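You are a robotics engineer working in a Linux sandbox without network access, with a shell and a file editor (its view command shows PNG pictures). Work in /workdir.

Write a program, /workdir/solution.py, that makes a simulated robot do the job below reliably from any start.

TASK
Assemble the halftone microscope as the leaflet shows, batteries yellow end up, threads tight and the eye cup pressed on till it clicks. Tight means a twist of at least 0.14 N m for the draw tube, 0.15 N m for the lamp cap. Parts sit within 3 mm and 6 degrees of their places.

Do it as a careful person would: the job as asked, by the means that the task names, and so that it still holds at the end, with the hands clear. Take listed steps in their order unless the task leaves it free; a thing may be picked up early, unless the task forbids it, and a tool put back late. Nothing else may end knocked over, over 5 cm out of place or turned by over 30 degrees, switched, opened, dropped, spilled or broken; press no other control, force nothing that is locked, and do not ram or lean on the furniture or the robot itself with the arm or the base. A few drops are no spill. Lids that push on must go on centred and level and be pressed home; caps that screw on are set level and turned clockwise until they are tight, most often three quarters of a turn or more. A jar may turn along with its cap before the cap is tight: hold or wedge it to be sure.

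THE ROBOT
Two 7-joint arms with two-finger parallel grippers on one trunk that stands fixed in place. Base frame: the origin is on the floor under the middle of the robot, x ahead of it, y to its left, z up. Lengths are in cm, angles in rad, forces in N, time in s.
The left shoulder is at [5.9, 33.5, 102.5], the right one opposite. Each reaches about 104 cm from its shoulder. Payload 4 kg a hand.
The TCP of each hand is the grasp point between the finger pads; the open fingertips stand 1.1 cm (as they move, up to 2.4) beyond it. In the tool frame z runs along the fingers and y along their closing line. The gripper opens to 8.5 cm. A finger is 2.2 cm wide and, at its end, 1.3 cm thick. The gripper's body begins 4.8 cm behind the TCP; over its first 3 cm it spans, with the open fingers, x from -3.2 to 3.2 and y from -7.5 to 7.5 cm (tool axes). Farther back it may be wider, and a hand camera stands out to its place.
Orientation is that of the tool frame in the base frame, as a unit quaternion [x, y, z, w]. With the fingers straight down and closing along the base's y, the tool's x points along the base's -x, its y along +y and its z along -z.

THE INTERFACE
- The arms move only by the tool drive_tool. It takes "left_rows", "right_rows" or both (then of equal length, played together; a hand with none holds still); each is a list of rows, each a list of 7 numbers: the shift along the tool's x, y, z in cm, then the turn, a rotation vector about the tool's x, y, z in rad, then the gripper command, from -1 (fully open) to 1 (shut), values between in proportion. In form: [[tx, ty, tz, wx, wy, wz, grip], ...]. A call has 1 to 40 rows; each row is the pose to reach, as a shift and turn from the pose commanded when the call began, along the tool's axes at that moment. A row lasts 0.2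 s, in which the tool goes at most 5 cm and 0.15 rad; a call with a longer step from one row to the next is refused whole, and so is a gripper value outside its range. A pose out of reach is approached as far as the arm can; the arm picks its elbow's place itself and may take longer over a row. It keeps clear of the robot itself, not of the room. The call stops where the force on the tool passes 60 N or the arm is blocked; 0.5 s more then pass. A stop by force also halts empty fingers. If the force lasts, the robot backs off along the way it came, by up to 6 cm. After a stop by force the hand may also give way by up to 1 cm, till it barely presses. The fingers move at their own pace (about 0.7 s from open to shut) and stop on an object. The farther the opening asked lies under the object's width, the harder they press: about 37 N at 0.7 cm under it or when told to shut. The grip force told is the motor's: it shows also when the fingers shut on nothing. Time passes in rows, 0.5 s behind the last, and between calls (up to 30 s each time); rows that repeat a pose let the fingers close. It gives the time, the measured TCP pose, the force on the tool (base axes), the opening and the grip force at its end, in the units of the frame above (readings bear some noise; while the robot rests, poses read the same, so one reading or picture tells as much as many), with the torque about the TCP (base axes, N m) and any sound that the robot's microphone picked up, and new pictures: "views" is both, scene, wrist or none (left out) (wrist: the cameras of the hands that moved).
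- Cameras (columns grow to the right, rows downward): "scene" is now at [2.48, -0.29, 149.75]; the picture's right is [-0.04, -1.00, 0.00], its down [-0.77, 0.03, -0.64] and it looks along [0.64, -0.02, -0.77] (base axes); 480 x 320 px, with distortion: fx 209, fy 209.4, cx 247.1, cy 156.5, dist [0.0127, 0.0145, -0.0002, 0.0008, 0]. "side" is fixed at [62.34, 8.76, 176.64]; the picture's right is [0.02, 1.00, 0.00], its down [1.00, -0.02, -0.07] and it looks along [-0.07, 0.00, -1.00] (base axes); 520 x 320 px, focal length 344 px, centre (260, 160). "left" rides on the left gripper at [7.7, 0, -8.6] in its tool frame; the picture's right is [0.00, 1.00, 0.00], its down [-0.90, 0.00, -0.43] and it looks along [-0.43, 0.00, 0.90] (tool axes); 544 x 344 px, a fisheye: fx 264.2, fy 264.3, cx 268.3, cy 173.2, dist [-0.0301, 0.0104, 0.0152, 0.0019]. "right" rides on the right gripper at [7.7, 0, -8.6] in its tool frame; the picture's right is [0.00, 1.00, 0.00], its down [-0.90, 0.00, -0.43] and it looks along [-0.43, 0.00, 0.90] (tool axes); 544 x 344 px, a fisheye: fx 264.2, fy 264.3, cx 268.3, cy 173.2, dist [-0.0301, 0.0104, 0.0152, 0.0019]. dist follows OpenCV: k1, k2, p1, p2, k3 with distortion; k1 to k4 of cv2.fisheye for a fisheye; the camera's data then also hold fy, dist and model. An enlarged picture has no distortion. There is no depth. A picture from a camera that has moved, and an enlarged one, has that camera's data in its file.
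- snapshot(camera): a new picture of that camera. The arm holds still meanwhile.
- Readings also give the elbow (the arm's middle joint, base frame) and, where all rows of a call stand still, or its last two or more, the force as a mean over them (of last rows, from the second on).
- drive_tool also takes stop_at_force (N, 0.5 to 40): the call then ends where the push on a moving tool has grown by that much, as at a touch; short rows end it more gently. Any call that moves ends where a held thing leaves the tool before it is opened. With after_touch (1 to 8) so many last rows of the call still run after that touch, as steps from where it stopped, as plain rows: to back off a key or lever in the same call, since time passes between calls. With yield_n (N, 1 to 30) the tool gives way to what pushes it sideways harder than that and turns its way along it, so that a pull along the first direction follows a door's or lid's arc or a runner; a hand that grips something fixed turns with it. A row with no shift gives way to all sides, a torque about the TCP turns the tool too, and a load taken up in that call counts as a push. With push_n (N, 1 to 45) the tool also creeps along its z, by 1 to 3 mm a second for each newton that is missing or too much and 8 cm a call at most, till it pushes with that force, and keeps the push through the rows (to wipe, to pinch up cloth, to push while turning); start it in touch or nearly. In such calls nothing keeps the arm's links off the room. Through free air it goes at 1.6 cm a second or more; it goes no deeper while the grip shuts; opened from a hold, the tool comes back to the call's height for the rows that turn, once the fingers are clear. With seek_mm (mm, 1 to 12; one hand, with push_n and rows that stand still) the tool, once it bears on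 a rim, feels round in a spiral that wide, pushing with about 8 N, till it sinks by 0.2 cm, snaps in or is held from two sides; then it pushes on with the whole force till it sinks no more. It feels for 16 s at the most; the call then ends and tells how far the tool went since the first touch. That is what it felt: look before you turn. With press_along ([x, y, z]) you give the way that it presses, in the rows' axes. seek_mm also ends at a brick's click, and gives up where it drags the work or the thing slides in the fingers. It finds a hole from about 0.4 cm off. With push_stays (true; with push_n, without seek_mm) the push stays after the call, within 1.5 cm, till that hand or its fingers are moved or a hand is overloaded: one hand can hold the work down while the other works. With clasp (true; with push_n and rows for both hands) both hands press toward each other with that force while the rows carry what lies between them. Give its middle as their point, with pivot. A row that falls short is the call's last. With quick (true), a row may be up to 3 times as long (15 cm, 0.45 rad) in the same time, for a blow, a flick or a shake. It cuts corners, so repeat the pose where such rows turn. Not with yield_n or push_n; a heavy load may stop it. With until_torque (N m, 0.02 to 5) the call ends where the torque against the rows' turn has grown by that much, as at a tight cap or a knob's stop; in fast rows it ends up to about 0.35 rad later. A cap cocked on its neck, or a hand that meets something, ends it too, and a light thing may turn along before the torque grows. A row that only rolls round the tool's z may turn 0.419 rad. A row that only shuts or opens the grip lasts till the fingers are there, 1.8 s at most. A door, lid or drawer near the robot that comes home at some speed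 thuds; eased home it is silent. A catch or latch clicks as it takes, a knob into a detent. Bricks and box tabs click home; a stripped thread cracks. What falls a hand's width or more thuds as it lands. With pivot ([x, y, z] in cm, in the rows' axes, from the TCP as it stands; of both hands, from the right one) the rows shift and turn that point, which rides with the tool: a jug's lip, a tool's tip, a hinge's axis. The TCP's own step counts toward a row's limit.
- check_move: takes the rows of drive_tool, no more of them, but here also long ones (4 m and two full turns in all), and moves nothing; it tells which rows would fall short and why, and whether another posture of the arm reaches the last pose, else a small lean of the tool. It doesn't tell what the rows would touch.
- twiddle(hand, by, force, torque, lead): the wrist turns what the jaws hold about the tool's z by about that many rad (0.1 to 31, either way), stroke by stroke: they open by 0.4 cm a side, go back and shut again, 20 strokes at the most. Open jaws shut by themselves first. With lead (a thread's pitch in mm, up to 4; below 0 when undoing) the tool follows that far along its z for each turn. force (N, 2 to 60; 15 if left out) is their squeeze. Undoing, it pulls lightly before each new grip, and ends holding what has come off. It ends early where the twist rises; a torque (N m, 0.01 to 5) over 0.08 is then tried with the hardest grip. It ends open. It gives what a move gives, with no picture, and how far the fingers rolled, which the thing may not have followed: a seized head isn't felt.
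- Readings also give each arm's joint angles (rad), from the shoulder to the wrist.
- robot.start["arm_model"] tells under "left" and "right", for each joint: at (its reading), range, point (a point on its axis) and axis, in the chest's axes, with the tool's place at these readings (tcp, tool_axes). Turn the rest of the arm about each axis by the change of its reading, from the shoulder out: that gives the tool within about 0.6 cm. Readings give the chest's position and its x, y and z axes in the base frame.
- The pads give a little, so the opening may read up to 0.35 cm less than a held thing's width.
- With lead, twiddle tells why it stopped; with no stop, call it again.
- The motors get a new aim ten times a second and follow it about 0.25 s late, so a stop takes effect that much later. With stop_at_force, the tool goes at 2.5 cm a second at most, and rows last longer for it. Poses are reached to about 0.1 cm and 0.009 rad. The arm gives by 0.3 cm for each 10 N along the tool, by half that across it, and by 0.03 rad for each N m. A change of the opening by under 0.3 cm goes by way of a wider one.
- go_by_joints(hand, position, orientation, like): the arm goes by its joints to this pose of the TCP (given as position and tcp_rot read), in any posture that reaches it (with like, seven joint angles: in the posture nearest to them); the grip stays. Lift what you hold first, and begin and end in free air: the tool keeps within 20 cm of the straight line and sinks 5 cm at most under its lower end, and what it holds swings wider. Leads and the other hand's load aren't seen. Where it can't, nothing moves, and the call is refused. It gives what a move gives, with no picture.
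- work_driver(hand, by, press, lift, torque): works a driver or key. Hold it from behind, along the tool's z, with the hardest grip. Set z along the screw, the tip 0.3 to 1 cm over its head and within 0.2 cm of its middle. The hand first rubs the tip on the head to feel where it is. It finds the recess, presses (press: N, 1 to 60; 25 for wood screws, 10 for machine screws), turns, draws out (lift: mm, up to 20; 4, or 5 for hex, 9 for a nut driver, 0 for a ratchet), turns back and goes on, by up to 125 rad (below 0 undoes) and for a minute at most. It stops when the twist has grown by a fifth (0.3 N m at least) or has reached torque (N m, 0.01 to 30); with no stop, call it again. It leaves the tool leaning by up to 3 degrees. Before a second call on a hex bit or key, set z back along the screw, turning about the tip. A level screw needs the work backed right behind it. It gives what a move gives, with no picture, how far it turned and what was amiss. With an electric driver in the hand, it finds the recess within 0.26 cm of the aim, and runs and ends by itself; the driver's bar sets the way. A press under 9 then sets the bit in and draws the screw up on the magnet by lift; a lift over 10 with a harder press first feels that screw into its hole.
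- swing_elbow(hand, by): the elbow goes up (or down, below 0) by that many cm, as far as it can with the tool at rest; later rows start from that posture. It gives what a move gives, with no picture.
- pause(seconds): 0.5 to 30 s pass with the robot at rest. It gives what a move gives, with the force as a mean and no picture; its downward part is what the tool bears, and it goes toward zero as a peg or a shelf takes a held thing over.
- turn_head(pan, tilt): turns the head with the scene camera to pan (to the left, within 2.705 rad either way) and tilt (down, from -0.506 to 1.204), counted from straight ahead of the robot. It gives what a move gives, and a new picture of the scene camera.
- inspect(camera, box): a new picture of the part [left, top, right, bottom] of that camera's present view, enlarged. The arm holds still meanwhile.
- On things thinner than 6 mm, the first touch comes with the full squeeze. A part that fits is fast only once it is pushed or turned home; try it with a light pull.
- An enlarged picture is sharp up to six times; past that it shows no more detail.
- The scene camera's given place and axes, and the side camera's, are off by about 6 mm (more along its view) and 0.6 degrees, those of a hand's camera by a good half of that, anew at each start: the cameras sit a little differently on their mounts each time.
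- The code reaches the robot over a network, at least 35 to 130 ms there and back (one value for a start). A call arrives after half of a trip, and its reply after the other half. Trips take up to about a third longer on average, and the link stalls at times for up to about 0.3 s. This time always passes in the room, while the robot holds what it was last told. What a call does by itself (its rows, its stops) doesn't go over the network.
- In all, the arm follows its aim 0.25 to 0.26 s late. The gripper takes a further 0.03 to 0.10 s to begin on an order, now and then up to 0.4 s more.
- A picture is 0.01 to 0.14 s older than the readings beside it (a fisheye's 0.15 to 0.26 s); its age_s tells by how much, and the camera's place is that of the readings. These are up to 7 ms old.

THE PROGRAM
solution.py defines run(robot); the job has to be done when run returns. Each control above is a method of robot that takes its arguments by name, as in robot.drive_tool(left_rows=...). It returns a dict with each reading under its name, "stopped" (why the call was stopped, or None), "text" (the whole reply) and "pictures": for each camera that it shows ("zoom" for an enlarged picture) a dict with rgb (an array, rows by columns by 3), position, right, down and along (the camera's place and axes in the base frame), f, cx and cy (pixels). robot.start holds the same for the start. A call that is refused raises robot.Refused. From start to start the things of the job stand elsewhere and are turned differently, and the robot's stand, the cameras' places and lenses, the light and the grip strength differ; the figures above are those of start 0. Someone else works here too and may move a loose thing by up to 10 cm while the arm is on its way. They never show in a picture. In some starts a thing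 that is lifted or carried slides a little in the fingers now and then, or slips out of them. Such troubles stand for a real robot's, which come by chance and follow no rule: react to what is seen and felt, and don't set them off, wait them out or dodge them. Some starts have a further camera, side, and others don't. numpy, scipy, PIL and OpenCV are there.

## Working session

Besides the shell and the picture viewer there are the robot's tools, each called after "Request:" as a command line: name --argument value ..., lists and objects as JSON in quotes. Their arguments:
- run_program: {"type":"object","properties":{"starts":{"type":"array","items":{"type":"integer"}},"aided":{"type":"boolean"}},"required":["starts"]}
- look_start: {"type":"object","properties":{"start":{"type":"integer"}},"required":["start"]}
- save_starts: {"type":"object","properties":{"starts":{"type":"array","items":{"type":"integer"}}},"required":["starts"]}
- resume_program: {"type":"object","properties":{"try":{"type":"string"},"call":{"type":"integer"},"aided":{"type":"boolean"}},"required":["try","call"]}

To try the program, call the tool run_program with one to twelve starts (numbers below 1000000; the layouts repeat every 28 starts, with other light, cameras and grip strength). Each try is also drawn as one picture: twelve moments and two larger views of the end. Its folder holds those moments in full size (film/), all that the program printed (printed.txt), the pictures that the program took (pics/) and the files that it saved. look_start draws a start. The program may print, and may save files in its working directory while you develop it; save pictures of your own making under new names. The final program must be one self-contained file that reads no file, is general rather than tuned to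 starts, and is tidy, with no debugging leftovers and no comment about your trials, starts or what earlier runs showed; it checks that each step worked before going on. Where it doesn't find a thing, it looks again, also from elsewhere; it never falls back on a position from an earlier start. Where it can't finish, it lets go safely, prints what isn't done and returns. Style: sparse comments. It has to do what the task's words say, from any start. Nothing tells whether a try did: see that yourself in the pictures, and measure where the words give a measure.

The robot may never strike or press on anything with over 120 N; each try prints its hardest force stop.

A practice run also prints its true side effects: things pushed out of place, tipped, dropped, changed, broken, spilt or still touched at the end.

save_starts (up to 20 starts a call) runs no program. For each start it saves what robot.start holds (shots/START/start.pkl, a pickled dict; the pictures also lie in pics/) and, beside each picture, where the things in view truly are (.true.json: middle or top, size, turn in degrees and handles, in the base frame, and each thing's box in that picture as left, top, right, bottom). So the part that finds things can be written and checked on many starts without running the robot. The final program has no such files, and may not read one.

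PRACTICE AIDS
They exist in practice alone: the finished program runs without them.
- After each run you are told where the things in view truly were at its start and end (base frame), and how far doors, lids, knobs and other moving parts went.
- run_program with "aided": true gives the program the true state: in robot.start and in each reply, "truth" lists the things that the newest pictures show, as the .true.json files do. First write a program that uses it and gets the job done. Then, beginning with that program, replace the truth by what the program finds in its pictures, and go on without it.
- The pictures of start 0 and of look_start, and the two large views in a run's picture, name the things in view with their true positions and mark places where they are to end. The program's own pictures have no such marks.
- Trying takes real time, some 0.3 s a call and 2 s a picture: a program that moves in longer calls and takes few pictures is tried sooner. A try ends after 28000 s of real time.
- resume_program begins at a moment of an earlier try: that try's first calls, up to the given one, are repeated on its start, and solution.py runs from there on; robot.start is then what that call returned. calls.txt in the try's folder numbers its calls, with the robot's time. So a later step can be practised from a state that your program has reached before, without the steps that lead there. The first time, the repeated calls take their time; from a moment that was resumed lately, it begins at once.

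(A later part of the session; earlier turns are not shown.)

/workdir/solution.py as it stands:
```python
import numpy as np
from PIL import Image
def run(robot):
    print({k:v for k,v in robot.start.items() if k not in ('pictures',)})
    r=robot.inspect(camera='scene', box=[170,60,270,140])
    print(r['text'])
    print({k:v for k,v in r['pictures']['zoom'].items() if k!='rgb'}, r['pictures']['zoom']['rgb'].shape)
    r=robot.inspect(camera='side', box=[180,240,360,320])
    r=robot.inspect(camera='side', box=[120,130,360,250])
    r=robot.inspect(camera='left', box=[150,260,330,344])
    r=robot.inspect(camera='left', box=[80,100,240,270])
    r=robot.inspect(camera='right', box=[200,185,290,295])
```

```bash
cd /workdir; cat > tr.py <<'EOF'
import json,glob,pickle,sys
import numpy as np
def truth(s):
    out={}
    for f in sorted(glob.glob(f'shots/{s}/pics/*.true.json')):
        for t in json.load(open(f))['things']:
            out[(t['name'],tuple(t['centre']))]=t
    return [out[k] for k in sorted(out)]
if __name__=='__main__':
  for s in list(range(20))+[28,29]:
    st=pickle.load(open(f'shots/{s}/start.pkl','rb'))
    print('---',s,list(st['pictures']),st['left_position'],st['right_position'],st['chest position'],st['head pan, tilt'])
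    for t in truth(s):
        print('  ',t['name'][:22].ljust(22),t['centre'],t['size'],t['yaw'],t['tilt'],t['foot_top_z'])
EOF
python3 tr.py
```

```text
--- 0 ['scene', 'right', 'left', 'side'] [50.05, 21.11, 103.89] [42.4, -17.78, 109.01] [-0.0, 0.02, 102.47] [-0.037, 0.873]
   draw tube              [75.7, 7.2, 76.9] [4.1, 4.1, 4.8] -18.0 16 [73.8, 79.9]
   eye cup                [54.6, -8.7, 75.0] [3.9, 3.9, 2.0] 135.0 0 [74.0, 76.0]
   eyepiece               [63.7, 11.4, 76.9] [2.9, 2.9, 4.0] -24.0 0 [74.9, 78.9]
   lamp battery           [66.1, 33.2, 76.5] [1.4, 1.4, 5.0] 65.0 0 [74.0, 79.0]
   lamp battery           [77.2, 29.6, 76.5] [1.4, 1.4, 5.0] -90.0 0 [74.0, 79.0]
   lamp cap               [62.7, -4.1, 75.0] [3.0, 3.0, 2.1] -82.0 0 [74.0, 76.1]
   microscope parts board [63.2, 15.1, 75.5] [30.0, 21.0, 3.1] -89.0 0 [74.0, 77.1]
   microscope stand       [67.7, -23.3, 79.8] [13.6, 8.0, 11.6] -13.0 0 [74.0, 85.6]
   objective lens         [51.9, 13.3, 75.2] [2.4, 2.4, 1.4] -78.0 35 [73.8, 76.6]
   scale ring             [60.7, 5.6, 75.6] [2.4, 2.4, 1.4] -105.0 0 [74.9, 76.3]
   spacer ring            [52.7, 30.5, 75.2] [2.4, 2.4, 1.4] 87.0 32 [73.8, 76.6]
--- 1 ['scene', 'right', 'left', 'side'] [46.81, 27.66, 108.17] [49.53, -22.37, 99.67] [0.01, -0.01, 102.47] [0.136, 0.881]
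   draw tube              [54.6, 6.0, 77.3] [4.1, 4.1, 4.8] 26.0 0 [74.9, 79.7]
   eye cup                [66.0, 37.2, 75.0] [3.9, 3.9, 2.0] -52.0 0 [74.0, 76.0]
   eyepiece               [80.0, 16.6, 76.0] [2.9, 2.9, 4.0] -9.0 0 [74.0, 78.0]
   lamp battery           [63.0, 19.5, 77.4] [1.4, 1.4, 5.0] -18.0 0 [74.9, 79.9]
   lamp battery           [70.0, -8.9, 76.5] [1.4, 1.4, 5.0] -137.0 0 [74.0, 79.0]
   lamp cap               [76.8, 6.0, 75.0] [3.0, 3.0, 2.1] -142.0 0 [74.0, 76.1]
   microscope parts board [62.2, 18.3, 75.5] [30.0, 21.0, 3.1] -92.0 0 [74.0, 77.1]
   microscope stand       [58.0, -15.2, 79.8] [13.6, 8.0, 11.6] 92.0 0 [74.0, 85.6]
   objective lens         [73.2, 9.8, 75.2] [2.4, 2.4, 1.4] 168.0 38 [73.8, 76.6]
   scale ring             [78.1, 22.9, 74.7] [2.4, 2.4, 1.4] -58.0 0 [74.0, 75.4]
   spacer ring            [53.4, 14.0, 75.6] [2.4, 2.4, 1.4] 31.0 0 [74.9, 76.3]
--- 2 ['scene', 'right', 'left', 'side'] [52.12, 15.37, 102.88] [49.6, -22.28, 103.82] [0.01, 0.0, 102.47] [0.082, 0.885]
   draw tube              [69.5, 7.8, 76.8] [4.1, 4.1, 4.8] 74.0 16 [73.8, 79.8]
   eye cup                [67.6, -18.8, 75.0] [3.9, 3.9, 2.0] -29.0 0 [74.0, 76.0]
   eyepiece               [55.4, 20.9, 76.9] [2.9, 2.9, 4.0] 34.0 0 [74.9, 78.9]
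   lamp battery           [52.1, 1.8, 77.4] [1.4, 1.4, 5.0] -24.0 0 [74.9, 79.9]
   lamp battery           [74.0, 24.9, 76.5] [1.4, 1.4, 5.0] 105.0 0 [74.0, 79.0]
   lamp cap               [58.8, -26.0, 75.0] [3.0, 3.0, 2.1] -44.0 0 [74.0, 76.1]
   leaflet                [91.6, 10.2, 87.3] [42.0, 19.3, 26.5] -83.0 0 [74.0, 100.5]
   microscope parts board [57.4, 15.0, 75.5] [30.0, 21.0, 3.1] -93.0 0 [74.0, 77.1]
   microscope stand       [57.7, -14.3, 79.8] [13.6, 8.0, 11.6] 79.0 0 [74.0, 85.6]
   objective lens         [68.0, -8.8, 74.7] [2.4, 2.4, 1.4] 170.0 0 [74.0, 75.4]
   scale ring             [48.1, 30.4, 75.6] [2.4, 2.4, 1.4] -58.0 0 [74.9, 76.3]
   spacer ring            [61.4, -3.5, 74.7] [2.4, 2.4, 1.4] 123.0 0 [74.0, 75.4]
--- 3 ['scene', 'right', 'left', 'side'] [49.85, 21.64, 106.27] [46.35, -28.36, 108.06] [0.0, -0.02, 102.48] [0.082, 0.846]
   draw tube              [58.5, 33.7, 76.4] [4.1, 4.1, 4.8] -19.0 0 [74.0, 78.8]
   eye cup                [64.8, -2.4, 75.5] [3.9, 3.9, 2.0] 166.0 18 [73.8, 77.2]
   eyepiece               [81.8, 11.8, 76.0] [2.9, 2.9, 4.0] 47.0 0 [74.0, 78.0]
   lamp battery           [63.8, 28.3, 77.4] [1.4, 1.4, 5.0] -35.0 0 [74.9, 79.9]
   lamp battery           [68.6, 24.2, 77.4] [1.4, 1.4, 5.0] -179.0 0 [74.9, 79.9]
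   lamp cap               [71.5, 38.6, 75.0] [3.0, 3.0, 2.1] 107.0 0 [74.0, 76.1]
   microscope parts board [69.0, 14.0, 75.5] [30.0, 21.0, 3.1] -90.0 0 [74.0, 77.1]
   microscope stand       [69.2, -24.3, 79.8] [13.6, 8.0, 11.6] -81.0 0 [74.0, 85.6]
   objective lens         [71.2, 12.6, 75.6] [2.4, 2.4, 1.4] 69.0 0 [74.9, 76.3]
   scale ring             [58.7, -3.3, 74.7] [2.4, 2.4, 1.4] 39.0 0 [74.0, 75.4]
   spacer ring            [68.1, -13.1, 74.7] [2.4, 2.4, 1.4] 121.0 0 [74.0, 75.4]
--- 4 ['scene', 'right', 'left', 'side'] [54.22, -3.79, 106.27] [49.55, -48.79, 103.61] [-0.01, -0.01, 102.49] [-0.344, 0.899]
   draw tube              [76.8, -30.9, 76.4] [4.1, 4.1, 4.8] -42.0 0 [74.0, 78.8]
   eye cup                [47.6, 4.1, 75.6] [3.9, 3.9, 2.0] 162.0 23 [73.7, 77.5]
   eyepiece               [62.7, -18.2, 76.0] [2.9, 2.9, 4.0] -37.0 0 [74.0, 78.0]
   lamp battery           [71.0, -24.6, 76.5] [1.4, 1.4, 5.0] -57.0 0 [74.0, 79.0]
   lamp battery           [71.5, -6.4, 76.5] [1.4, 1.4, 5.0] 51.0 0 [74.0, 79.0]
   lamp cap               [47.1, -13.3, 75.5] [3.0, 3.0, 2.1] 162.0 22 [73.8, 77.2]
   microscope parts board [59.0, -1.0, 75.5] [30.0, 21.0, 3.1] -90.0 0 [74.0, 77.1]
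   microscope stand       [60.2, -41.6, 79.8] [13.6, 8.0, 11.6] 50.0 0 [74.0, 85.6]
   objective lens         [48.8, -18.4, 74.7] [2.4, 2.4, 1.4] -34.0 0 [74.0, 75.4]
   scale ring             [54.6, 6.8, 75.6] [2.4, 2.4, 1.4] 89.0 0 [74.9, 76.3]
   spacer ring            [57.6, -22.9, 74.7] [2.4, 2.4, 1.4] -80.0 0 [74.0, 75.4]
--- 5 ['scene', 'right', 'left', 'side'] [48.3, 54.68, 102.01] [44.98, -43.72, 105.71] [-0.0, 0.01, 102.48] [-0.237, 0.977]
   draw tube              [76.6, 8.7, 76.4] [4.1, 4.1, 4.8] -88.0 0 [74.0, 78.8]
   eye cup                [69.0, 14.8, 75.6] [3.9, 3.9, 2.0] -168.0 24 [73.7, 77.5]
   eyepiece               [77.6, -3.6, 76.0] [2.9, 2.9, 4.0] 60.0 0 [74.0, 78.0]
   lamp battery           [53.3, 14.8, 76.5] [1.4, 1.4, 5.0] -122.0 0 [74.0, 79.0]
   lamp battery           [62.3, -13.6, 77.4] [1.4, 1.4, 5.0] 166.0 0 [74.9, 79.9]
   lamp cap               [56.3, -24.9, 75.0] [3.0, 3.0, 2.1] 88.0 0 [74.0, 76.1]
   microscope stand       [62.1, -42.2, 79.8] [13.6, 8.0, 11.6] 158.0 0 [74.0, 85.6]
   objective lens         [56.8, 22.6, 74.7] [2.4, 2.4, 1.4] -90.0 0 [74.0, 75.4]
   scale ring             [77.0, -23.9, 74.7] [2.4, 2.4, 1.4] 161.0 0 [74.0, 75.4]
   spacer ring            [66.4, -28.1, 74.7] [2.4, 2.4, 1.4] -84.0 0 [74.0, 75.4]
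--- 6 ['scene', 'right', 'left', 'side'] [44.33, 12.25, 106.43] [48.86, -31.64, 104.86] [0.01, 0.01, 102.49] [-0.098, 0.876]
   draw tube              [59.1, 26.4, 76.4] [4.1, 4.1, 4.8] -72.0 0 [74.0, 78.8]
   eye cup                [63.1, -14.5, 75.0] [3.9, 3.9, 2.0] 101.0 0 [74.0, 76.0]
   eyepiece               [74.4, 10.2, 76.0] [2.9, 2.9, 4.0] 53.0 0 [74.0, 78.0]
   lamp battery           [52.0, -14.1, 76.5] [1.4, 1.4, 5.0] -105.0 0 [74.0, 79.0]
   lamp battery           [71.9, 20.2, 76.5] [1.4, 1.4, 5.0] 51.0 0 [74.0, 79.0]
   lamp cap               [49.5, 16.6, 75.9] [3.0, 3.0, 2.1] -80.0 0 [74.9, 77.0]
   microscope parts board [59.0, 9.0, 75.5] [30.0, 21.0, 3.1] -90.0 0 [74.0, 77.1]
   microscope stand       [63.0, -28.4, 79.8] [13.6, 8.0, 11.6] -112.0 0 [74.0, 85.6]
   objective lens         [49.9, 25.2, 74.7] [2.4, 2.4, 1.4] -63.0 0 [74.0, 75.4]
   scale ring             [55.8, -4.2, 75.6] [2.4, 2.4, 1.4] -63.0 0 [74.9, 76.3]
   spacer ring            [69.8, -10.8, 74.7] [2.4, 2.4, 1.4] 13.0 0 [74.0, 75.4]
--- 7 ['scene', 'right', 'left', 'side'] [47.04, 27.2, 106.18] [52.61, -13.55, 101.14] [0.0, 0.02, 102.48] [0.131, 0.909]
   draw tube              [74.9, 25.9, 76.4] [4.1, 4.1, 4.8] -56.0 0 [74.0, 78.8]
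   eye cup                [69.1, 18.1, 75.5] [3.9, 3.9, 2.0] 116.0 17 [73.8, 77.1]
   eyepiece               [55.7, 14.0, 76.9] [2.9, 2.9, 4.0] 45.0 0 [74.9, 78.9]
   lamp battery           [51.4, -0.9, 77.4] [1.4, 1.4, 5.0] 166.0 0 [74.9, 79.9]
   lamp battery           [51.7, 19.7, 77.4] [1.4, 1.4, 5.0] -107.0 0 [74.9, 79.9]
   lamp cap               [48.4, -15.8, 75.0] [3.0, 3.0, 2.1] -141.0 0 [74.0, 76.1]
   microscope parts board [57.2, 13.2, 75.5] [30.0, 21.0, 3.1] -87.0 0 [74.0, 77.1]
   microscope stand       [64.8, -13.1, 79.8] [13.6, 8.0, 11.6] 69.0 0 [74.0, 85.6]
   objective lens         [69.3, 36.1, 74.7] [2.4, 2.4, 1.4] 41.0 0 [74.0, 75.4]
   scale ring             [55.3, 31.3, 74.7] [2.4, 2.4, 1.4] 103.0 0 [74.0, 75.4]
   spacer ring            [74.5, 0.3, 74.7] [2.4, 2.4, 1.4] -67.0 0 [74.0, 75.4]
--- 8 ['scene', 'right', 'left', 'side'] [37.59, 1.23, 103.72] [42.89, -46.19, 109.86] [0.01, 0.0, 102.47] [-0.091, 0.902]
   draw tube              [55.3, 20.4, 77.3] [4.1, 4.1, 4.8] 173.0 0 [74.9, 79.7]
   eye cup                [61.3, -19.2, 75.0] [3.9, 3.9, 2.0] -55.0 0 [74.0, 76.0]
   eyepiece               [59.0, -12.7, 75.4] [2.9, 2.9, 4.0] -170.0 90 [73.7, 77.1]
   lamp battery           [48.4, -18.0, 76.5] [1.4, 1.4, 5.0] 9.0 0 [74.0, 79.0]
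   lamp battery           [63.3, -6.4, 77.4] [1.4, 1.4, 5.0] 102.0 0 [74.9, 79.9]
   lamp cap               [47.6, 18.7, 75.9] [3.0, 3.0, 2.1] 155.0 0 [74.9, 77.0]
   microscope parts board [58.3, 6.5, 75.5] [30.0, 21.0, 3.1] -82.0 0 [74.0, 77.1]
   microscope stand       [62.2, -30.4, 79.8] [13.6, 8.0, 11.6] -174.0 0 [74.0, 85.6]
   objective lens         [51.8, -6.1, 75.6] [2.4, 2.4, 1.4] -150.0 0 [74.9, 76.3]
   scale ring             [67.4, -12.5, 74.7] [2.4, 2.4, 1.4] -51.0 0 [74.0, 75.4]
   spacer ring            [50.1, -26.0, 74.7] [2.4, 2.4, 1.4] -77.0 0 [74.0, 75.4]
--- 9 ['scene', 'right', 'left', 'side'] [47.39, 56.28, 102.17] [49.13, -40.87, 105.55] [0.0, 0.0, 102.46] [-0.166, 0.867]
   draw tube              [56.3, -24.7, 76.4] [4.1, 4.1, 4.8] 22.0 0 [74.0, 78.8]
   eye cup                [56.8, 1.9, 75.9] [3.9, 3.9, 2.0] 161.0 0 [74.9, 76.9]
   eyepiece               [54.8, 22.2, 76.0] [2.9, 2.9, 4.0] -112.0 0 [74.0, 78.0]
   lamp battery           [60.4, 9.6, 77.4] [1.4, 1.4, 5.0] -175.0 0 [74.9, 79.9]
   lamp battery           [73.6, -13.8, 76.5] [1.4, 1.4, 5.0] -31.0 0 [74.0, 79.0]
   lamp cap               [54.5, 17.2, 75.9] [3.0, 3.0, 2.1] -166.0 0 [74.9, 77.0]
   microscope stand       [64.4, -39.0, 79.8] [13.6, 8.0, 11.6] 40.0 0 [74.0, 85.6]
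   objective lens         [78.7, 12.0, 74.7] [2.4, 2.4, 1.4] 70.0 0 [74.0, 75.4]
   scale ring             [52.8, -8.8, 75.2] [2.4, 2.4, 1.4] -165.0 38 [73.8, 76.6]
   spacer ring            [63.6, -26.5, 74.7] [2.4, 2.4, 1.4] 56.0 0 [74.0, 75.4]
--- 10 ['scene', 'right', 'left', 'side'] [49.68, 22.01, 100.74] [51.09, -18.56, 101.95] [0.01, 0.01, 102.46] [0.005, 0.867]
   draw tube              [80.0, 1.2, 76.4] [4.1, 4.1, 4.8] -139.0 0 [74.0, 78.8]
   eye cup                [70.0, 28.4, 75.5] [3.9, 3.9, 2.0] -173.0 18 [73.7, 77.3]
   eyepiece               [72.3, 15.8, 76.0] [2.9, 2.9, 4.0] -45.0 0 [74.0, 78.0]
   lamp battery           [55.0, -13.8, 76.5] [1.4, 1.4, 5.0] 135.0 0 [74.0, 79.0]
   lamp battery           [77.3, -5.4, 76.5] [1.4, 1.4, 5.0] 40.0 0 [74.0, 79.0]
   lamp cap               [56.3, -0.7, 75.9] [3.0, 3.0, 2.1] -166.0 0 [74.9, 77.0]
   microscope parts board [60.4, 12.5, 75.5] [30.0, 21.0, 3.1] -87.0 0 [74.0, 77.1]
   microscope stand       [68.5, -21.6, 79.8] [13.6, 8.0, 11.6] 58.0 0 [74.0, 85.6]
   objective lens         [65.7, -7.8, 74.7] [2.4, 2.4, 1.4] -56.0 0 [74.0, 75.4]
   scale ring             [57.4, 5.1, 75.6] [2.4, 2.4, 1.4] 21.0 0 [74.9, 76.3]
   spacer ring            [53.6, -8.2, 74.7] [2.4, 2.4, 1.4] 63.0 0 [74.0, 75.4]
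--- 11 ['scene', 'right', 'left', 'side'] [51.25, 18.04, 101.16] [49.5, -22.38, 103.96] [-0.01, -0.0, 102.48] [0.426, 0.918]
   draw tube              [46.9, 4.4, 76.8] [4.1, 4.1, 4.8] 64.0 16 [73.8, 79.9]
   eye cup                [75.0, 17.5, 75.0] [3.9, 3.9, 2.0] -43.0 0 [74.0, 76.0]
   eyepiece               [73.9, 25.2, 76.0] [2.9, 2.9, 4.0] 82.0 0 [74.0, 78.0]
   lamp battery           [68.9, -11.3, 76.5] [1.4, 1.4, 5.0] -178.0 0 [74.0, 79.0]
   lamp battery           [73.1, 5.8, 76.5] [1.4, 1.4, 5.0] 117.0 0 [74.0, 79.0]
   lamp cap               [54.0, 7.0, 75.9] [3.0, 3.0, 2.1] -110.0 0 [74.9, 77.0]
   microscope parts board [58.7, 16.1, 75.5] [30.0, 21.0, 3.1] -87.0 0 [74.0, 77.1]
   microscope stand       [58.6, -8.6, 79.8] [13.6, 8.0, 11.6] 177.0 0 [74.0, 85.6]
   objective lens         [55.5, 22.7, 75.6] [2.4, 2.4, 1.4] 179.0 0 [74.9, 76.3]
   scale ring             [48.1, 35.8, 74.7] [2.4, 2.4, 1.4] 0.0 0 [74.0, 75.4]
   spacer ring            [58.5, -21.6, 74.7] [2.4, 2.4, 1.4] 161.0 0 [74.0, 75.4]
--- 12 ['scene', 'right', 'left', 'side'] [44.47, 11.77, 108.67] [45.6, -29.58, 104.62] [0.0, 0.01, 102.48] [-0.086, 0.852]
   draw tube              [78.9, 18.4, 76.4] [4.1, 4.1, 4.8] 20.0 0 [74.0, 78.8]
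   eye cup                [62.7, -26.5, 75.0] [3.9, 3.9, 2.0] -115.0 0 [74.0, 76.0]
   eyepiece               [75.9, 5.8, 76.0] [2.9, 2.9, 4.0] -180.0 0 [74.0, 78.0]
   lamp battery           [61.2, -15.9, 76.5] [1.4, 1.4, 5.0] 89.0 0 [74.0, 79.0]
   lamp battery           [63.6, 18.2, 77.4] [1.4, 1.4, 5.0] 118.0 0 [74.9, 79.9]
   lamp cap               [70.7, -27.1, 75.0] [3.0, 3.0, 2.1] -95.0 0 [74.0, 76.1]
   microscope parts board [63.7, 3.6, 75.5] [30.0, 21.0, 3.1] -89.0 0 [74.0, 77.1]
   microscope stand       [60.8, -36.9, 79.8] [13.6, 8.0, 11.6] -9.0 0 [74.0, 85.6]
   objective lens         [57.0, 13.7, 75.6] [2.4, 2.4, 1.4] -24.0 0 [74.9, 76.3]
   scale ring             [61.1, -10.9, 75.6] [2.4, 2.4, 1.4] -23.0 0 [74.9, 76.3]
   spacer ring            [53.8, 20.9, 74.7] [2.4, 2.4, 1.4] 121.0 0 [74.0, 75.4]
--- 13 ['scene', 'right', 'left', 'side'] [43.4, 15.19, 109.73] [41.77, -19.24, 108.06] [-0.01, 0.01, 102.47] [-0.147, 0.916]
   draw tube              [72.8, -23.9, 76.4] [4.1, 4.1, 4.8] 14.0 0 [74.0, 78.8]
   eye cup                [78.3, 0.4, 75.0] [3.9, 3.9, 2.0] 105.0 0 [74.0, 76.0]
   eyepiece               [52.1, 27.5, 75.4] [2.9, 2.9, 4.0] 8.0 90 [73.7, 77.1]
   lamp battery           [63.2, 3.5, 77.4] [1.4, 1.4, 5.0] -115.0 0 [74.9, 79.9]
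   lamp battery           [65.1, 24.2, 76.5] [1.4, 1.4, 5.0] 76.0 0 [74.0, 79.0]
   lamp cap               [75.7, 21.7, 75.0] [3.0, 3.0, 2.1] 93.0 0 [74.0, 76.1]
   microscope parts board [62.8, 8.3, 75.5] [30.0, 21.0, 3.1] -91.0 0 [74.0, 77.1]
   microscope stand       [60.8, -28.1, 79.8] [13.6, 8.0, 11.6] 104.0 0 [74.0, 85.6]
   objective lens         [57.8, 2.7, 75.6] [2.4, 2.4, 1.4] -78.0 0 [74.9, 76.3]
   scale ring             [63.3, -5.9, 75.6] [2.4, 2.4, 1.4] -128.0 0 [74.9, 76.3]
   spacer ring            [62.8, -16.2, 74.7] [2.4, 2.4, 1.4] -7.0 0 [74.0, 75.4]
--- 14 ['scene', 'right', 'left', 'side'] [44.23, 12.56, 107.93] [48.61, -24.41, 102.62] [-0.01, -0.0, 102.5] [0.166, 0.84]
   draw tube              [65.0, -14.0, 76.4] [4.1, 4.1, 4.8] 71.0 0 [74.0, 78.8]
   eye cup                [51.3, 30.7, 75.0] [3.9, 3.9, 2.0] -87.0 0 [74.0, 76.0]
   eyepiece               [74.2, 9.9, 75.4] [2.9, 2.9, 4.0] -87.0 90 [73.7, 77.1]
   lamp battery           [59.9, 27.5, 76.5] [1.4, 1.4, 5.0] -13.0 0 [74.0, 79.0]
   lamp battery           [66.3, -7.0, 76.5] [1.4, 1.4, 5.0] 112.0 0 [74.0, 79.0]
   lamp cap               [49.3, -24.4, 75.0] [3.0, 3.0, 2.1] -113.0 0 [74.0, 76.1]
   microscope parts board [59.0, 9.0, 75.5] [30.0, 21.0, 3.1] -90.0 0 [74.0, 77.1]
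   microscope stand       [66.9, -28.8, 79.8] [13.6, 8.0, 11.6] 13.0 0 [74.0, 85.6]
   objective lens         [75.4, -4.8, 74.7] [2.4, 2.4, 1.4] 177.0 0 [74.0, 75.4]
   scale ring             [56.8, 20.5, 75.6] [2.4, 2.4, 1.4] 162.0 0 [74.9, 76.3]
   spacer ring            [54.8, -22.8, 74.7] [2.4, 2.4, 1.4] 93.0 0 [74.0, 75.4]
--- 15 ['scene', 'right', 'left', 'side'] [43.5, 14.89, 108.7] [40.88, -21.05, 108.92] [0.02, 0.01, 102.47] [-0.023, 0.82]
   draw tube              [81.6, 11.8, 76.4] [4.1, 4.1, 4.8] 110.0 0 [74.0, 78.8]
   eye cup                [60.3, -3.1, 75.9] [3.9, 3.9, 2.0] 163.0 0 [74.9, 76.9]
   eyepiece               [66.0, 20.2, 76.9] [2.9, 2.9, 4.0] -14.0 0 [74.9, 78.9]
   lamp battery           [63.0, 4.8, 77.4] [1.4, 1.4, 5.0] 144.0 0 [74.9, 79.9]
   lamp battery           [74.7, 25.7, 76.5] [1.4, 1.4, 5.0] 12.0 0 [74.0, 79.0]
   lamp cap               [60.2, 10.3, 75.9] [3.0, 3.0, 2.1] -16.0 0 [74.9, 77.0]
   microscope parts board [69.0, 9.0, 75.5] [30.0, 21.0, 3.1] -90.0 0 [74.0, 77.1]
   microscope stand       [74.1, -26.5, 79.8] [13.6, 8.0, 11.6] -121.0 0 [74.0, 85.6]
   objective lens         [58.8, 22.1, 75.6] [2.4, 2.4, 1.4] 161.0 0 [74.9, 76.3]
   scale ring             [78.2, -7.9, 74.7] [2.4, 2.4, 1.4] -160.0 0 [74.0, 75.4]
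   spacer ring            [61.9, -14.2, 74.7] [2.4, 2.4, 1.4] -53.0 0 [74.0, 75.4]
--- 16 ['scene', 'right', 'left', 'side'] [37.58, 2.2, 105.68] [48.57, -39.84, 109.88] [0.01, 0.02, 102.5] [-0.15, 0.902]
   draw tube              [69.3, 15.4, 76.8] [4.1, 4.1, 4.8] 159.0 16 [73.9, 79.7]
   eye cup                [69.6, -17.6, 75.4] [3.9, 3.9, 2.0] -147.0 16 [73.8, 77.1]
   eyepiece               [60.8, -14.9, 76.9] [2.9, 2.9, 4.0] 166.0 0 [74.9, 78.9]
   lamp battery           [55.8, -18.1, 76.5] [1.4, 1.4, 5.0] 112.0 0 [74.0, 79.0]
   lamp battery           [59.2, -7.1, 77.4] [1.4, 1.4, 5.0] 17.0 0 [74.9, 79.9]
   lamp cap               [50.6, -14.1, 75.9] [3.0, 3.0, 2.1] -93.0 0 [74.9, 77.0]
   microscope parts board [59.0, -1.0, 75.5] [30.0, 21.0, 3.1] -90.0 0 [74.0, 77.1]
   microscope stand       [63.1, -34.7, 79.8] [13.6, 8.0, 11.6] -93.0 0 [74.0, 85.6]
   objective lens         [56.4, 15.5, 74.7] [2.4, 2.4, 1.4] 74.0 0 [74.0, 75.4]
   scale ring             [47.8, -23.8, 74.7] [2.4, 2.4, 1.4] -13.0 0 [74.0, 75.4]
   spacer ring            [53.8, -39.7, 74.7] [2.4, 2.4, 1.4] 3.0 0 [74.0, 75.4]
--- 17 ['scene', 'right', 'left', 'side'] [44.79, 10.38, 106.48] [45.84, -29.16, 109.66] [0.01, 0.02, 102.47] [-0.182, 0.857]
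   draw tube              [60.4, 1.3, 77.3] [4.1, 4.1, 4.8] 73.0 0 [74.9, 79.7]
   eye cup                [66.8, 1.5, 75.9] [3.9, 3.9, 2.0] -79.0 0 [74.9, 76.9]
   eyepiece               [65.6, 19.6, 76.9] [2.9, 2.9, 4.0] -49.0 0 [74.9, 78.9]
   lamp battery           [69.3, 13.0, 77.4] [1.4, 1.4, 5.0] 144.0 0 [74.9, 79.9]
   lamp battery           [72.8, -30.3, 76.5] [1.4, 1.4, 5.0] 134.0 0 [74.0, 79.0]
   lamp cap               [61.7, 11.1, 75.9] [3.0, 3.0, 2.1] -134.0 0 [74.9, 77.0]
   microscope parts board [69.8, 4.7, 75.5] [30.0, 21.0, 3.1] -92.0 0 [74.0, 77.1]
   microscope stand       [58.0, -29.6, 79.8] [13.6, 8.0, 11.6] 103.0 0 [74.0, 85.6]
   objective lens         [68.2, -24.6, 74.7] [2.4, 2.4, 1.4] 139.0 0 [74.0, 75.4]
   scale ring             [63.3, -6.5, 75.6] [2.4, 2.4, 1.4] -160.0 0 [74.9, 76.3]
   spacer ring            [73.1, -13.1, 74.7] [2.4, 2.4, 1.4] 99.0 0 [74.0, 75.4]
--- 18 ['scene', 'right', 'left', 'side'] [43.45, 15.07, 108.23] [47.51, -26.39, 104.27] [-0.0, -0.01, 102.48] [0.044, 0.878]
   draw tube              [73.8, 27.1, 76.4] [4.1, 4.1, 4.8] -41.0 0 [74.0, 78.8]
   eye cup                [63.3, -12.9, 75.0] [3.9, 3.9, 2.0] -109.0 0 [74.0, 76.0]
   eyepiece               [52.2, 3.9, 76.0] [2.9, 2.9, 4.0] -158.0 0 [74.0, 78.0]
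   lamp battery           [52.4, -1.8, 76.5] [1.4, 1.4, 5.0] 121.0 0 [74.0, 79.0]
   lamp battery           [67.3, 21.6, 74.7] [1.4, 1.4, 5.0] -180.0 90 [73.7, 75.7]
   lamp cap               [78.3, -4.3, 75.0] [3.0, 3.0, 2.1] 129.0 0 [74.0, 76.1]
   microscope parts board [64.0, 4.0, 75.5] [30.0, 21.0, 3.1] -90.0 0 [74.0, 77.1]
   microscope stand       [63.7, -25.6, 79.8] [13.6, 8.0, 11.6] 4.0 0 [74.0, 85.6]
   objective lens         [57.8, 10.8, 75.6] [2.4, 2.4, 1.4] -115.0 0 [74.9, 76.3]
   scale ring             [76.7, 3.1, 74.7] [2.4, 2.4, 1.4] 107.0 0 [74.0, 75.4]
   spacer ring            [75.7, -20.2, 74.7] [2.4, 2.4, 1.4] -104.0 0 [74.0, 75.4]
--- 19 ['scene', 'right', 'left', 'side'] [52.53, 13.9, 103.48] [45.01, -30.45, 104.18] [-0.04, -0.01, 102.46] [-0.002, 0.841]
   draw tube              [70.4, 20.4, 77.3] [4.1, 4.1, 4.8] -151.0 0 [74.9, 79.7]
   eye cup                [62.4, -14.1, 75.0] [3.9, 3.9, 2.0] 26.0 0 [74.0, 76.0]
   eyepiece               [56.6, 8.9, 76.0] [2.9, 2.9, 4.0] 82.0 0 [74.0, 78.0]
   lamp battery           [60.2, 0.3, 76.5] [1.4, 1.4, 5.0] -65.0 0 [74.0, 79.0]
   lamp battery           [65.9, 1.8, 77.4] [1.4, 1.4, 5.0] -151.0 0 [74.9, 79.9]
   lamp cap               [84.7, 29.6, 75.0] [3.0, 3.0, 2.1] -161.0 0 [74.0, 76.1]
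   microscope parts board [69.0, 15.6, 75.5] [30.0, 21.0, 3.1] -93.0 0 [74.0, 77.1]
   microscope stand       [66.6, -27.6, 79.8] [13.6, 8.0, 11.6] 152.0 0 [74.0, 85.6]
   objective lens         [62.2, 26.7, 75.6] [2.4, 2.4, 1.4] 136.0 0 [74.9, 76.3]
   scale ring             [75.2, -10.7, 74.7] [2.4, 2.4, 1.4] -75.0 0 [74.0, 75.4]
   spacer ring            [67.9, 12.2, 75.6] [2.4, 2.4, 1.4] 131.0 0 [74.9, 76.3]
--- 28 ['scene', 'right', 'left', 'side'] [42.93, 16.49, 107.57] [49.06, -23.42, 100.45] [-0.0, 0.0, 102.48] [0.084, 0.867]
   draw tube              [75.7, 7.2, 76.9] [4.1, 4.1, 4.8] -18.0 16 [73.8, 79.9]
   eye cup                [54.6, -8.7, 75.0] [3.9, 3.9, 2.0] 135.0 0 [74.0, 76.0]
   eyepiece               [63.7, 11.4, 76.9] [2.9, 2.9, 4.0] -24.0 0 [74.9, 78.9]
   lamp battery           [66.1, 33.2, 76.5] [1.4, 1.4, 5.0] 65.0 0 [74.0, 79.0]
   lamp battery           [77.2, 29.6, 76.5] [1.4, 1.4, 5.0] -90.0 0 [74.0, 79.0]
   lamp cap               [62.7, -4.1, 75.0] [3.0, 3.0, 2.1] -82.0 0 [74.0, 76.1]
   microscope parts board [63.2, 15.1, 75.5] [30.0, 21.0, 3.1] -89.0 0 [74.0, 77.1]
   microscope stand       [67.7, -23.3, 79.8] [13.6, 8.0, 11.6] -13.0 0 [74.0, 85.6]
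   objective lens         [51.9, 13.3, 75.2] [2.4, 2.4, 1.4] -78.0 35 [73.8, 76.6]
   scale ring             [60.7, 5.6, 75.6] [2.4, 2.4, 1.4] -105.0 0 [74.9, 76.3]
   spacer ring            [52.7, 30.5, 75.2] [2.4, 2.4, 1.4] 87.0 32 [73.8, 76.6]
--- 29 ['scene', 'right', 'left', 'side'] [49.67, 22.08, 106.06] [49.56, -22.35, 105.34] [0.01, 0.0, 102.47] [0.19, 0.89]
   draw tube              [54.6, 6.0, 77.3] [4.1, 4.1, 4.8] 26.0 0 [74.9, 79.7]
   eye cup                [66.0, 37.2, 75.0] [3.9, 3.9, 2.0] -52.0 0 [74.0, 76.0]
   eyepiece               [80.0, 16.6, 76.0] [2.9, 2.9, 4.0] -9.0 0 [74.0, 78.0]
   lamp battery           [63.0, 19.5, 77.4] [1.4, 1.4, 5.0] -18.0 0 [74.9, 79.9]
   lamp battery           [70.0, -8.9, 76.5] [1.4, 1.4, 5.0] -137.0 0 [74.0, 79.0]
   lamp cap               [76.8, 6.0, 75.0] [3.0, 3.0, 2.1] -142.0 0 [74.0, 76.1]
   microscope parts board [62.2, 18.3, 75.5] [30.0, 21.0, 3.1] -92.0 0 [74.0, 77.1]
   microscope stand       [58.0, -15.2, 79.8] [13.6, 8.0, 11.6] 92.0 0 [74.0, 85.6]
   objective lens         [73.2, 9.8, 75.2] [2.4, 2.4, 1.4] 168.0 38 [73.8, 76.6]
   scale ring             [78.1, 22.9, 74.7] [2.4, 2.4, 1.4] -58.0 0 [74.0, 75.4]
   spacer ring            [53.4, 14.0, 75.6] [2.4, 2.4, 1.4] 31.0 0 [74.9, 76.3]
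```

```bash
cd /workdir; cat > mont.py <<'EOF'
import sys
from PIL import Image, ImageDraw
def mont(files, cols, out, scale=1.0, labels=None):
    ims=[Image.open(f).convert('RGB') if isinstance(f,str) else Image.fromarray(f) for f in files]
    ims=[i.resize((int(i.width*scale),int(i.height*scale)),Image.LANCZOS) for i in ims]
    w=max(i.width for i in ims);h=max(i.height for i in ims)
    rows=(len(ims)+cols-1)//cols
    M=Image.new('RGB',(w*cols,h*rows))
    for k,i in enumerate(ims):
        M.paste(i,((k%cols)*w,(k//cols)*h))
        lab=labels[k] if labels else (files[k][-24:] if isinstance(files[k],str) else str(k))
        ImageDraw.Draw(M).text(((k%cols)*w+3,(k//cols)*h+3),lab,fill=(255,255,0))
    M.save(out)
if __name__=='__main__':
    mont(sys.argv[4:],int(sys.argv[2]),sys.argv[1],float(sys.argv[3]))
EOF
mkdir -p v; python3 mont.py v/a.png 3 1 $(for i in 1 2 3 4 5 6 7 8 9 10 11 12; do echo shots/$i/pics/000_side.png; done); python3 mont.py v/b.png 3 1 $(for i in 1 2 3 4 5 6 7 8 9 13 14 18; do echo shots/$i/pics/000_scene.png; done)
```

```text
(no output)
```

View /workdir/v/a.png

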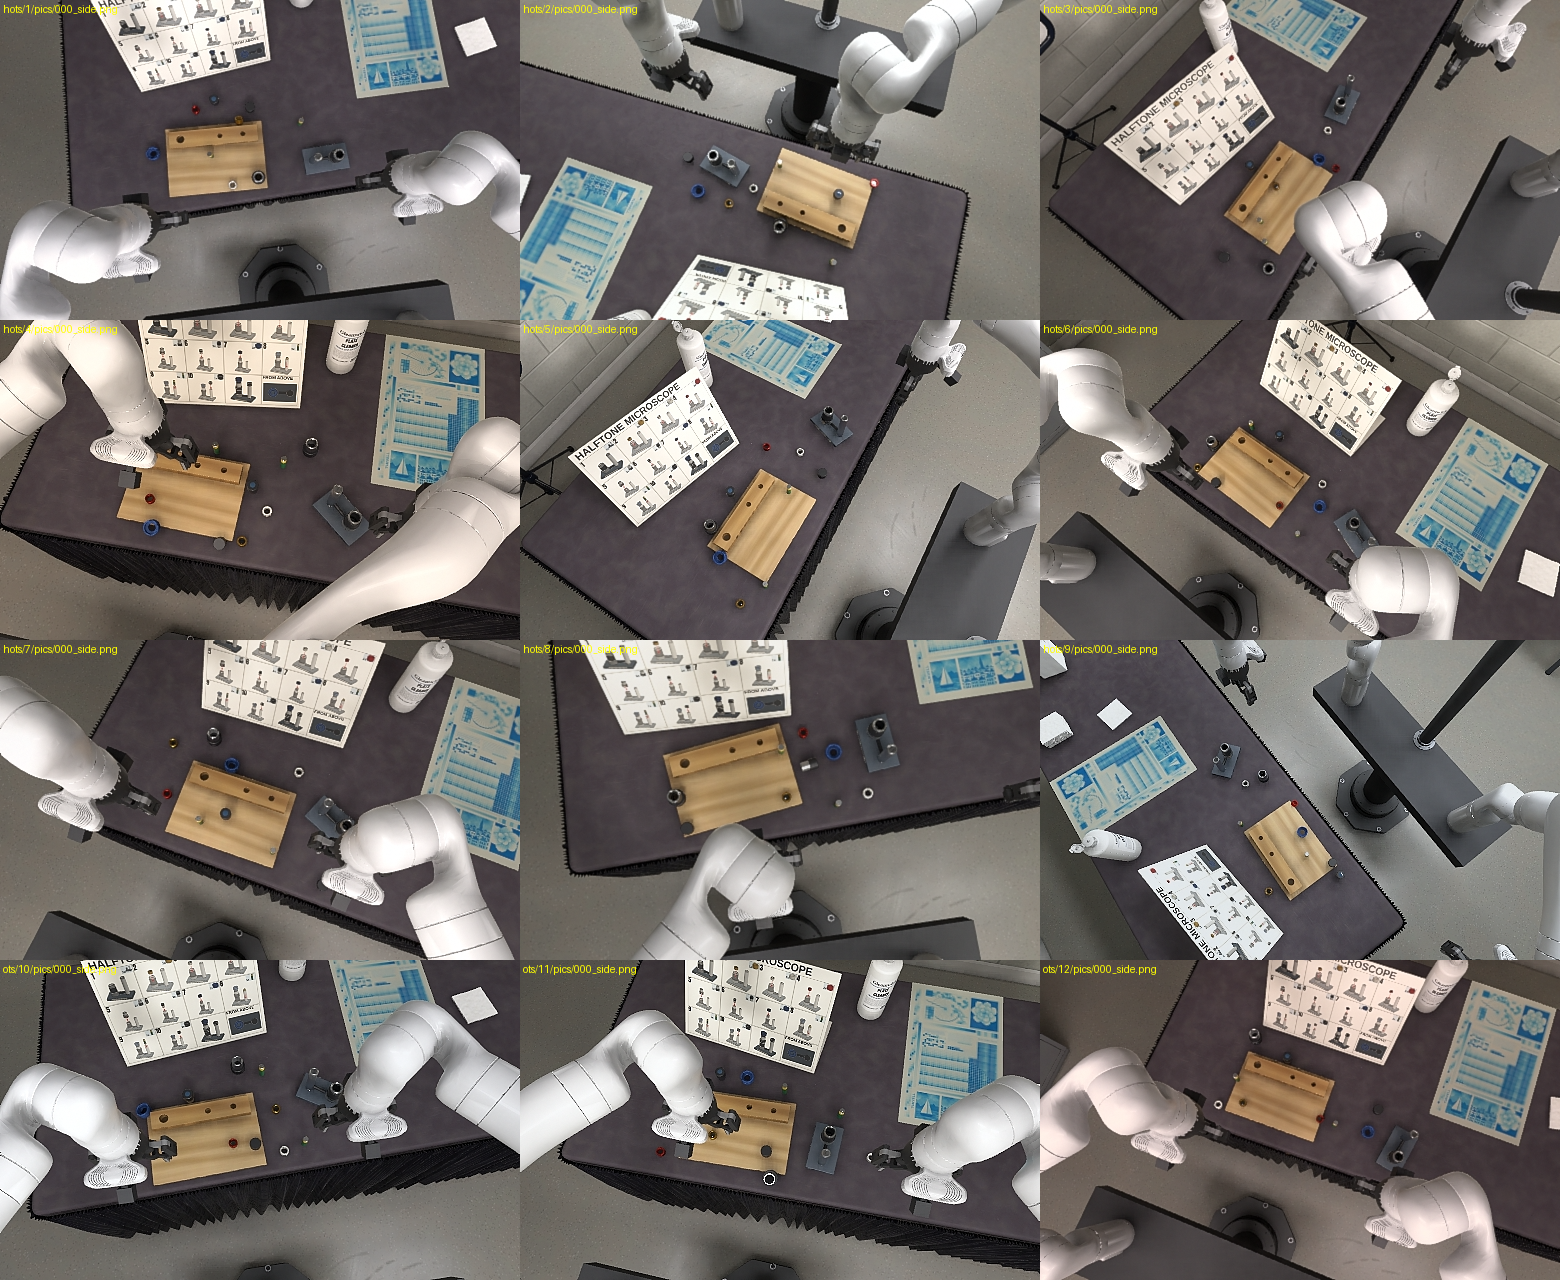

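View /workdir/v/b.png

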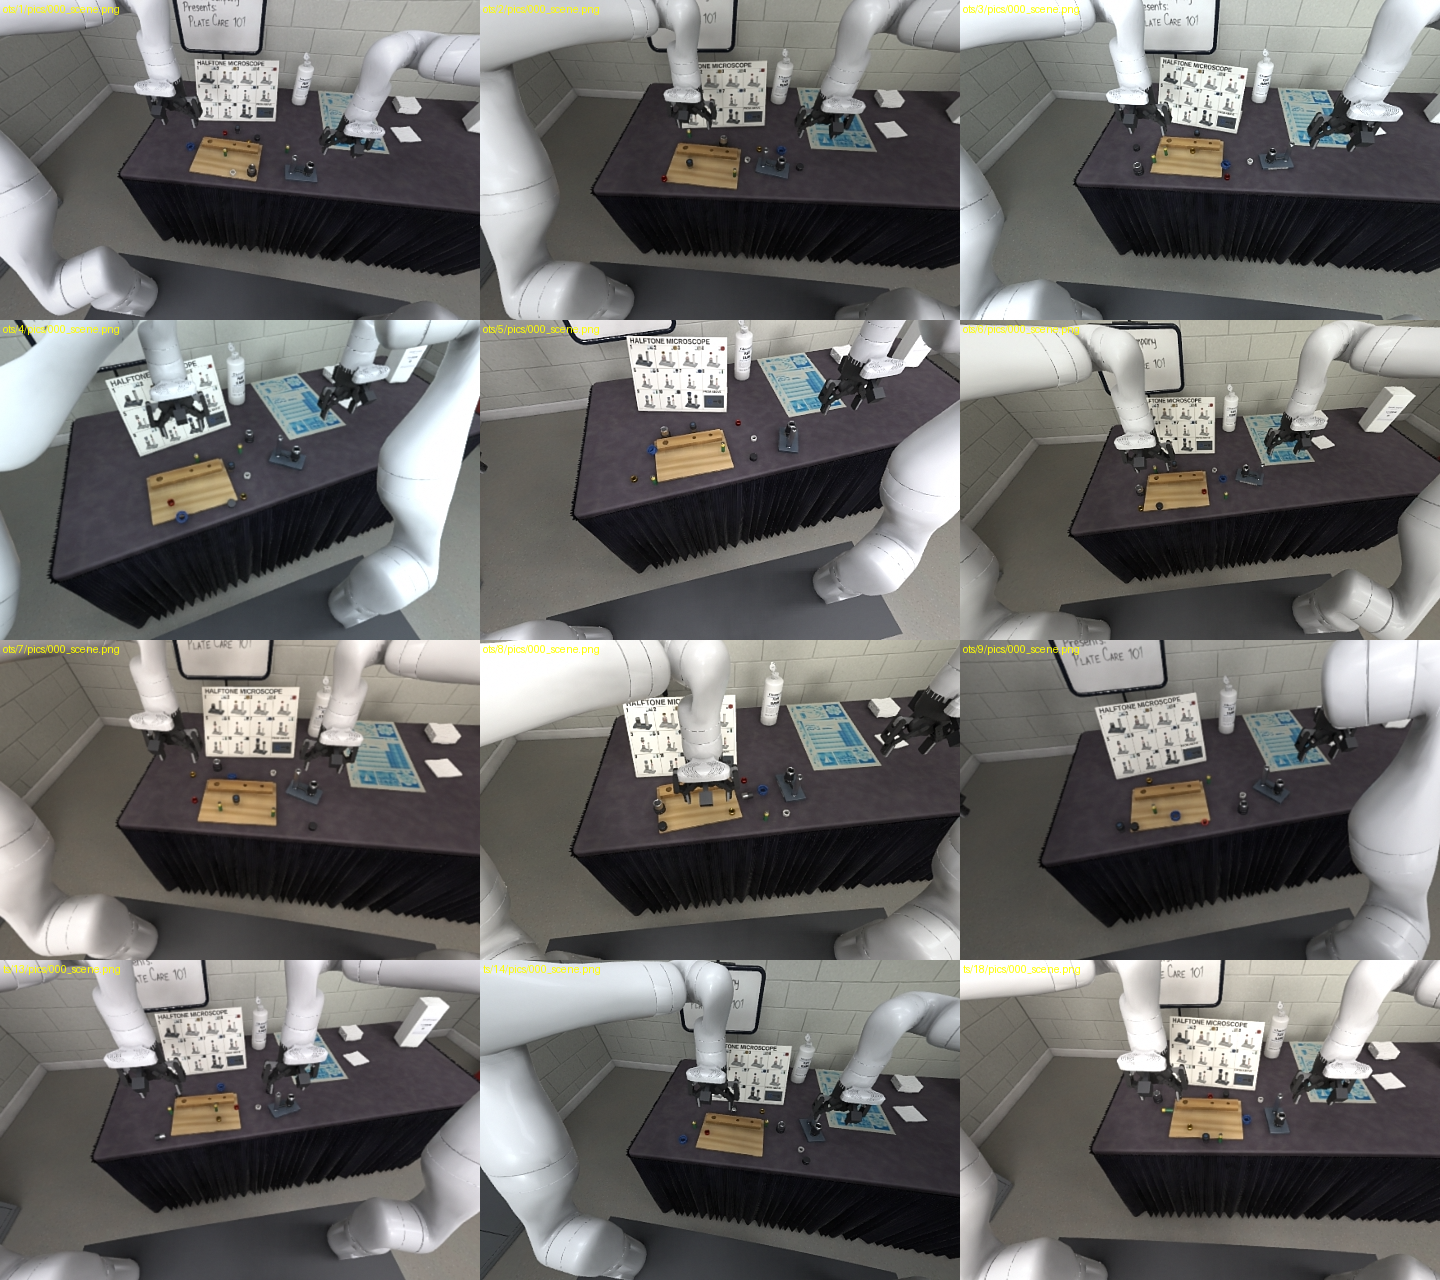

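```bash
cd /workdir; mkdir -p dev; cat > dev/lib0.py <<'EOF'
import numpy as np, cv2, pickle, time
from scipy.spatial.transform import Rotation as Rot
np.set_printoptions(precision=3, suppress=True, linewidth=160)
DOWN = np.diag([-1.0, 1.0, -1.0])
def rz(a): return Rot.from_rotvec([0,0,a]).as_matrix()
def ry(a): return Rot.from_rotvec([0,a,0]).as_matrix()
def rx(a): return Rot.from_rotvec([a,0,0]).as_matrix()
def grip_for(w): return float(np.clip(1-2*w/8.5,-1,1))
class Bot:
    def __init__(s, robot):
        s.r=robot; s.last=robot.start; s.grip={'left':-1.0,'right':-1.0}; s.log=[]
        for h in s.grip:
            s.grip[h]=1.0 if s.last[h+'_finger_force']>1 else grip_for(s.last[h+'_width'])
    def pose(s,h):
        return np.array(s.last[h+'_position'],float), Rot.from_quat(s.last[h+'_tcp_rot']).as_matrix()
    def call(s,name,**k):
        r=getattr(s.r,name)(**k)
        if 'left_position' in r: s.last=r
        return r
    def rows(s,h,p=None,R=None,grip=None,step=4.0,turn=0.13,hold=0):
        p0,R0=s.pose(h)
        p=p0 if p is None else np.array(p,float); R=R0 if R is None else R
        d=R0.T@(p-p0); w=Rot.from_matrix(R0.T@R).as_rotvec()
        n=max(1,int(np.ceil(max(np.linalg.norm(d)/step,np.linalg.norm(w)/turn))))
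        if grip is not None: s.grip[h]=grip
        rows=[[*(d*k/n),*(w*k/n),s.grip[h]] for k in range(1,n+1)]
        return [[float(x) for x in r] for r in rows+[rows[-1]]*hold]
    def move(s,h,p=None,R=None,grip=None,step=4.0,turn=0.13,hold=0,**k):
        while True:
            rows=s.rows(h,p,R,grip,step,turn,hold)
            r=s.call('drive_tool',**{h+'_rows':rows[:40]},**k)
            if r['stopped']: print('stopped',h,r['stopped'])
            if len(rows)<=40 or r['stopped']: return r
    def st(s,h,tag=''):
        r=s.last
        p,R=s.pose(h)
        print(tag,'t',r['time_s'],h,p,'rv',Rot.from_matrix(R@DOWN.T).as_rotvec(),'F',r[h+'_ft_force'],'T',r[h+'_torque'],'w',r[h+'_width'],r[h+'_finger_force'],[l for l in r['text'].split('\n') if not l.startswith(('left_','right_','time_s','chest','head'))])
    def cam(s,h):
        p,R=s.pose(h)
        return p+R@[7.7,0,-8.6], R@np.array([[0,1,0],[-0.9035,0,-0.4286],[-0.4286,0,0.9035]]).T
    def zoom_at(s,h,P,half=45):
        c,Rc=s.cam(h); v=Rc.T@(np.array(P)-c); r=np.hypot(v[0],v[1]); th=np.arctan2(r,v[2])
        u=np.array([268,173])+264*th*v[:2]/max(r,1e-9)
        box=[int(u[0]-half),int(u[1]-half),int(u[0]+half),int(u[1]+half)]
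        return s.r.inspect(camera=h,box=box)
def truth(r,name): return [t for t in r['truth'] if name in t['name']]
def aim(P,yaw,pitch,dist):
    """tool pose whose camera looks at P, pitch = angle of the view from straight down"""
    R=rz(yaw)@ry(-(pitch-0.443))@DOWN
    along=R@[-0.4286,0,0.9035]
    return np.array(P)-dist*along-R@[7.7,0,-8.6],R
EOF
cat > dev/e1.py <<'EOF'
def run(robot):
    b=Bot(robot)
    T={}
    for t in robot.start['truth']: T[t['name']]=t
    h='left'
    p,R=aim([92,14,89],0,1.0,33)
    b.move(h,p+[0,0,0],R); b.st(h)
    r=robot.snapshot(camera=h); print(r.keys(), r['text'])
    for y in (26,14,2):
        for z,x in ((94,96),(83,89)):
            r=b.zoom_at(h,[x,y,z],60); print(r['text'],{k:v for k,v in r['pictures']['zoom'].items() if k!='rgb'})
    p,R=aim([70,14,76],0,0.44,30);b.move(h,p,R)
    for n in ('draw tube','eyepiece','scale ring','lamp battery','lamp cap','eye cup','objective lens','spacer ring'):
        P=T[n]['centre']
        p,R=aim(P,0,0.65,22)
        b.move(h,p,R); b.st(h,n)
        b.zoom_at(h,P,45)
    b.move(h,[45,30,105],DOWN)
    h='right'
    P=T['microscope stand']['centre']
    for yaw,pitch in ((0,0.2),(0.9,0.7),(1.35,1.1)):
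        p,R=aim(P,yaw,pitch,30)
        b.move(h,p,R); b.st(h,'stand')
        b.zoom_at(h,P,75)
EOF
cat dev/lib0.py dev/e1.py > solution.py
```

```text
(no output)
```

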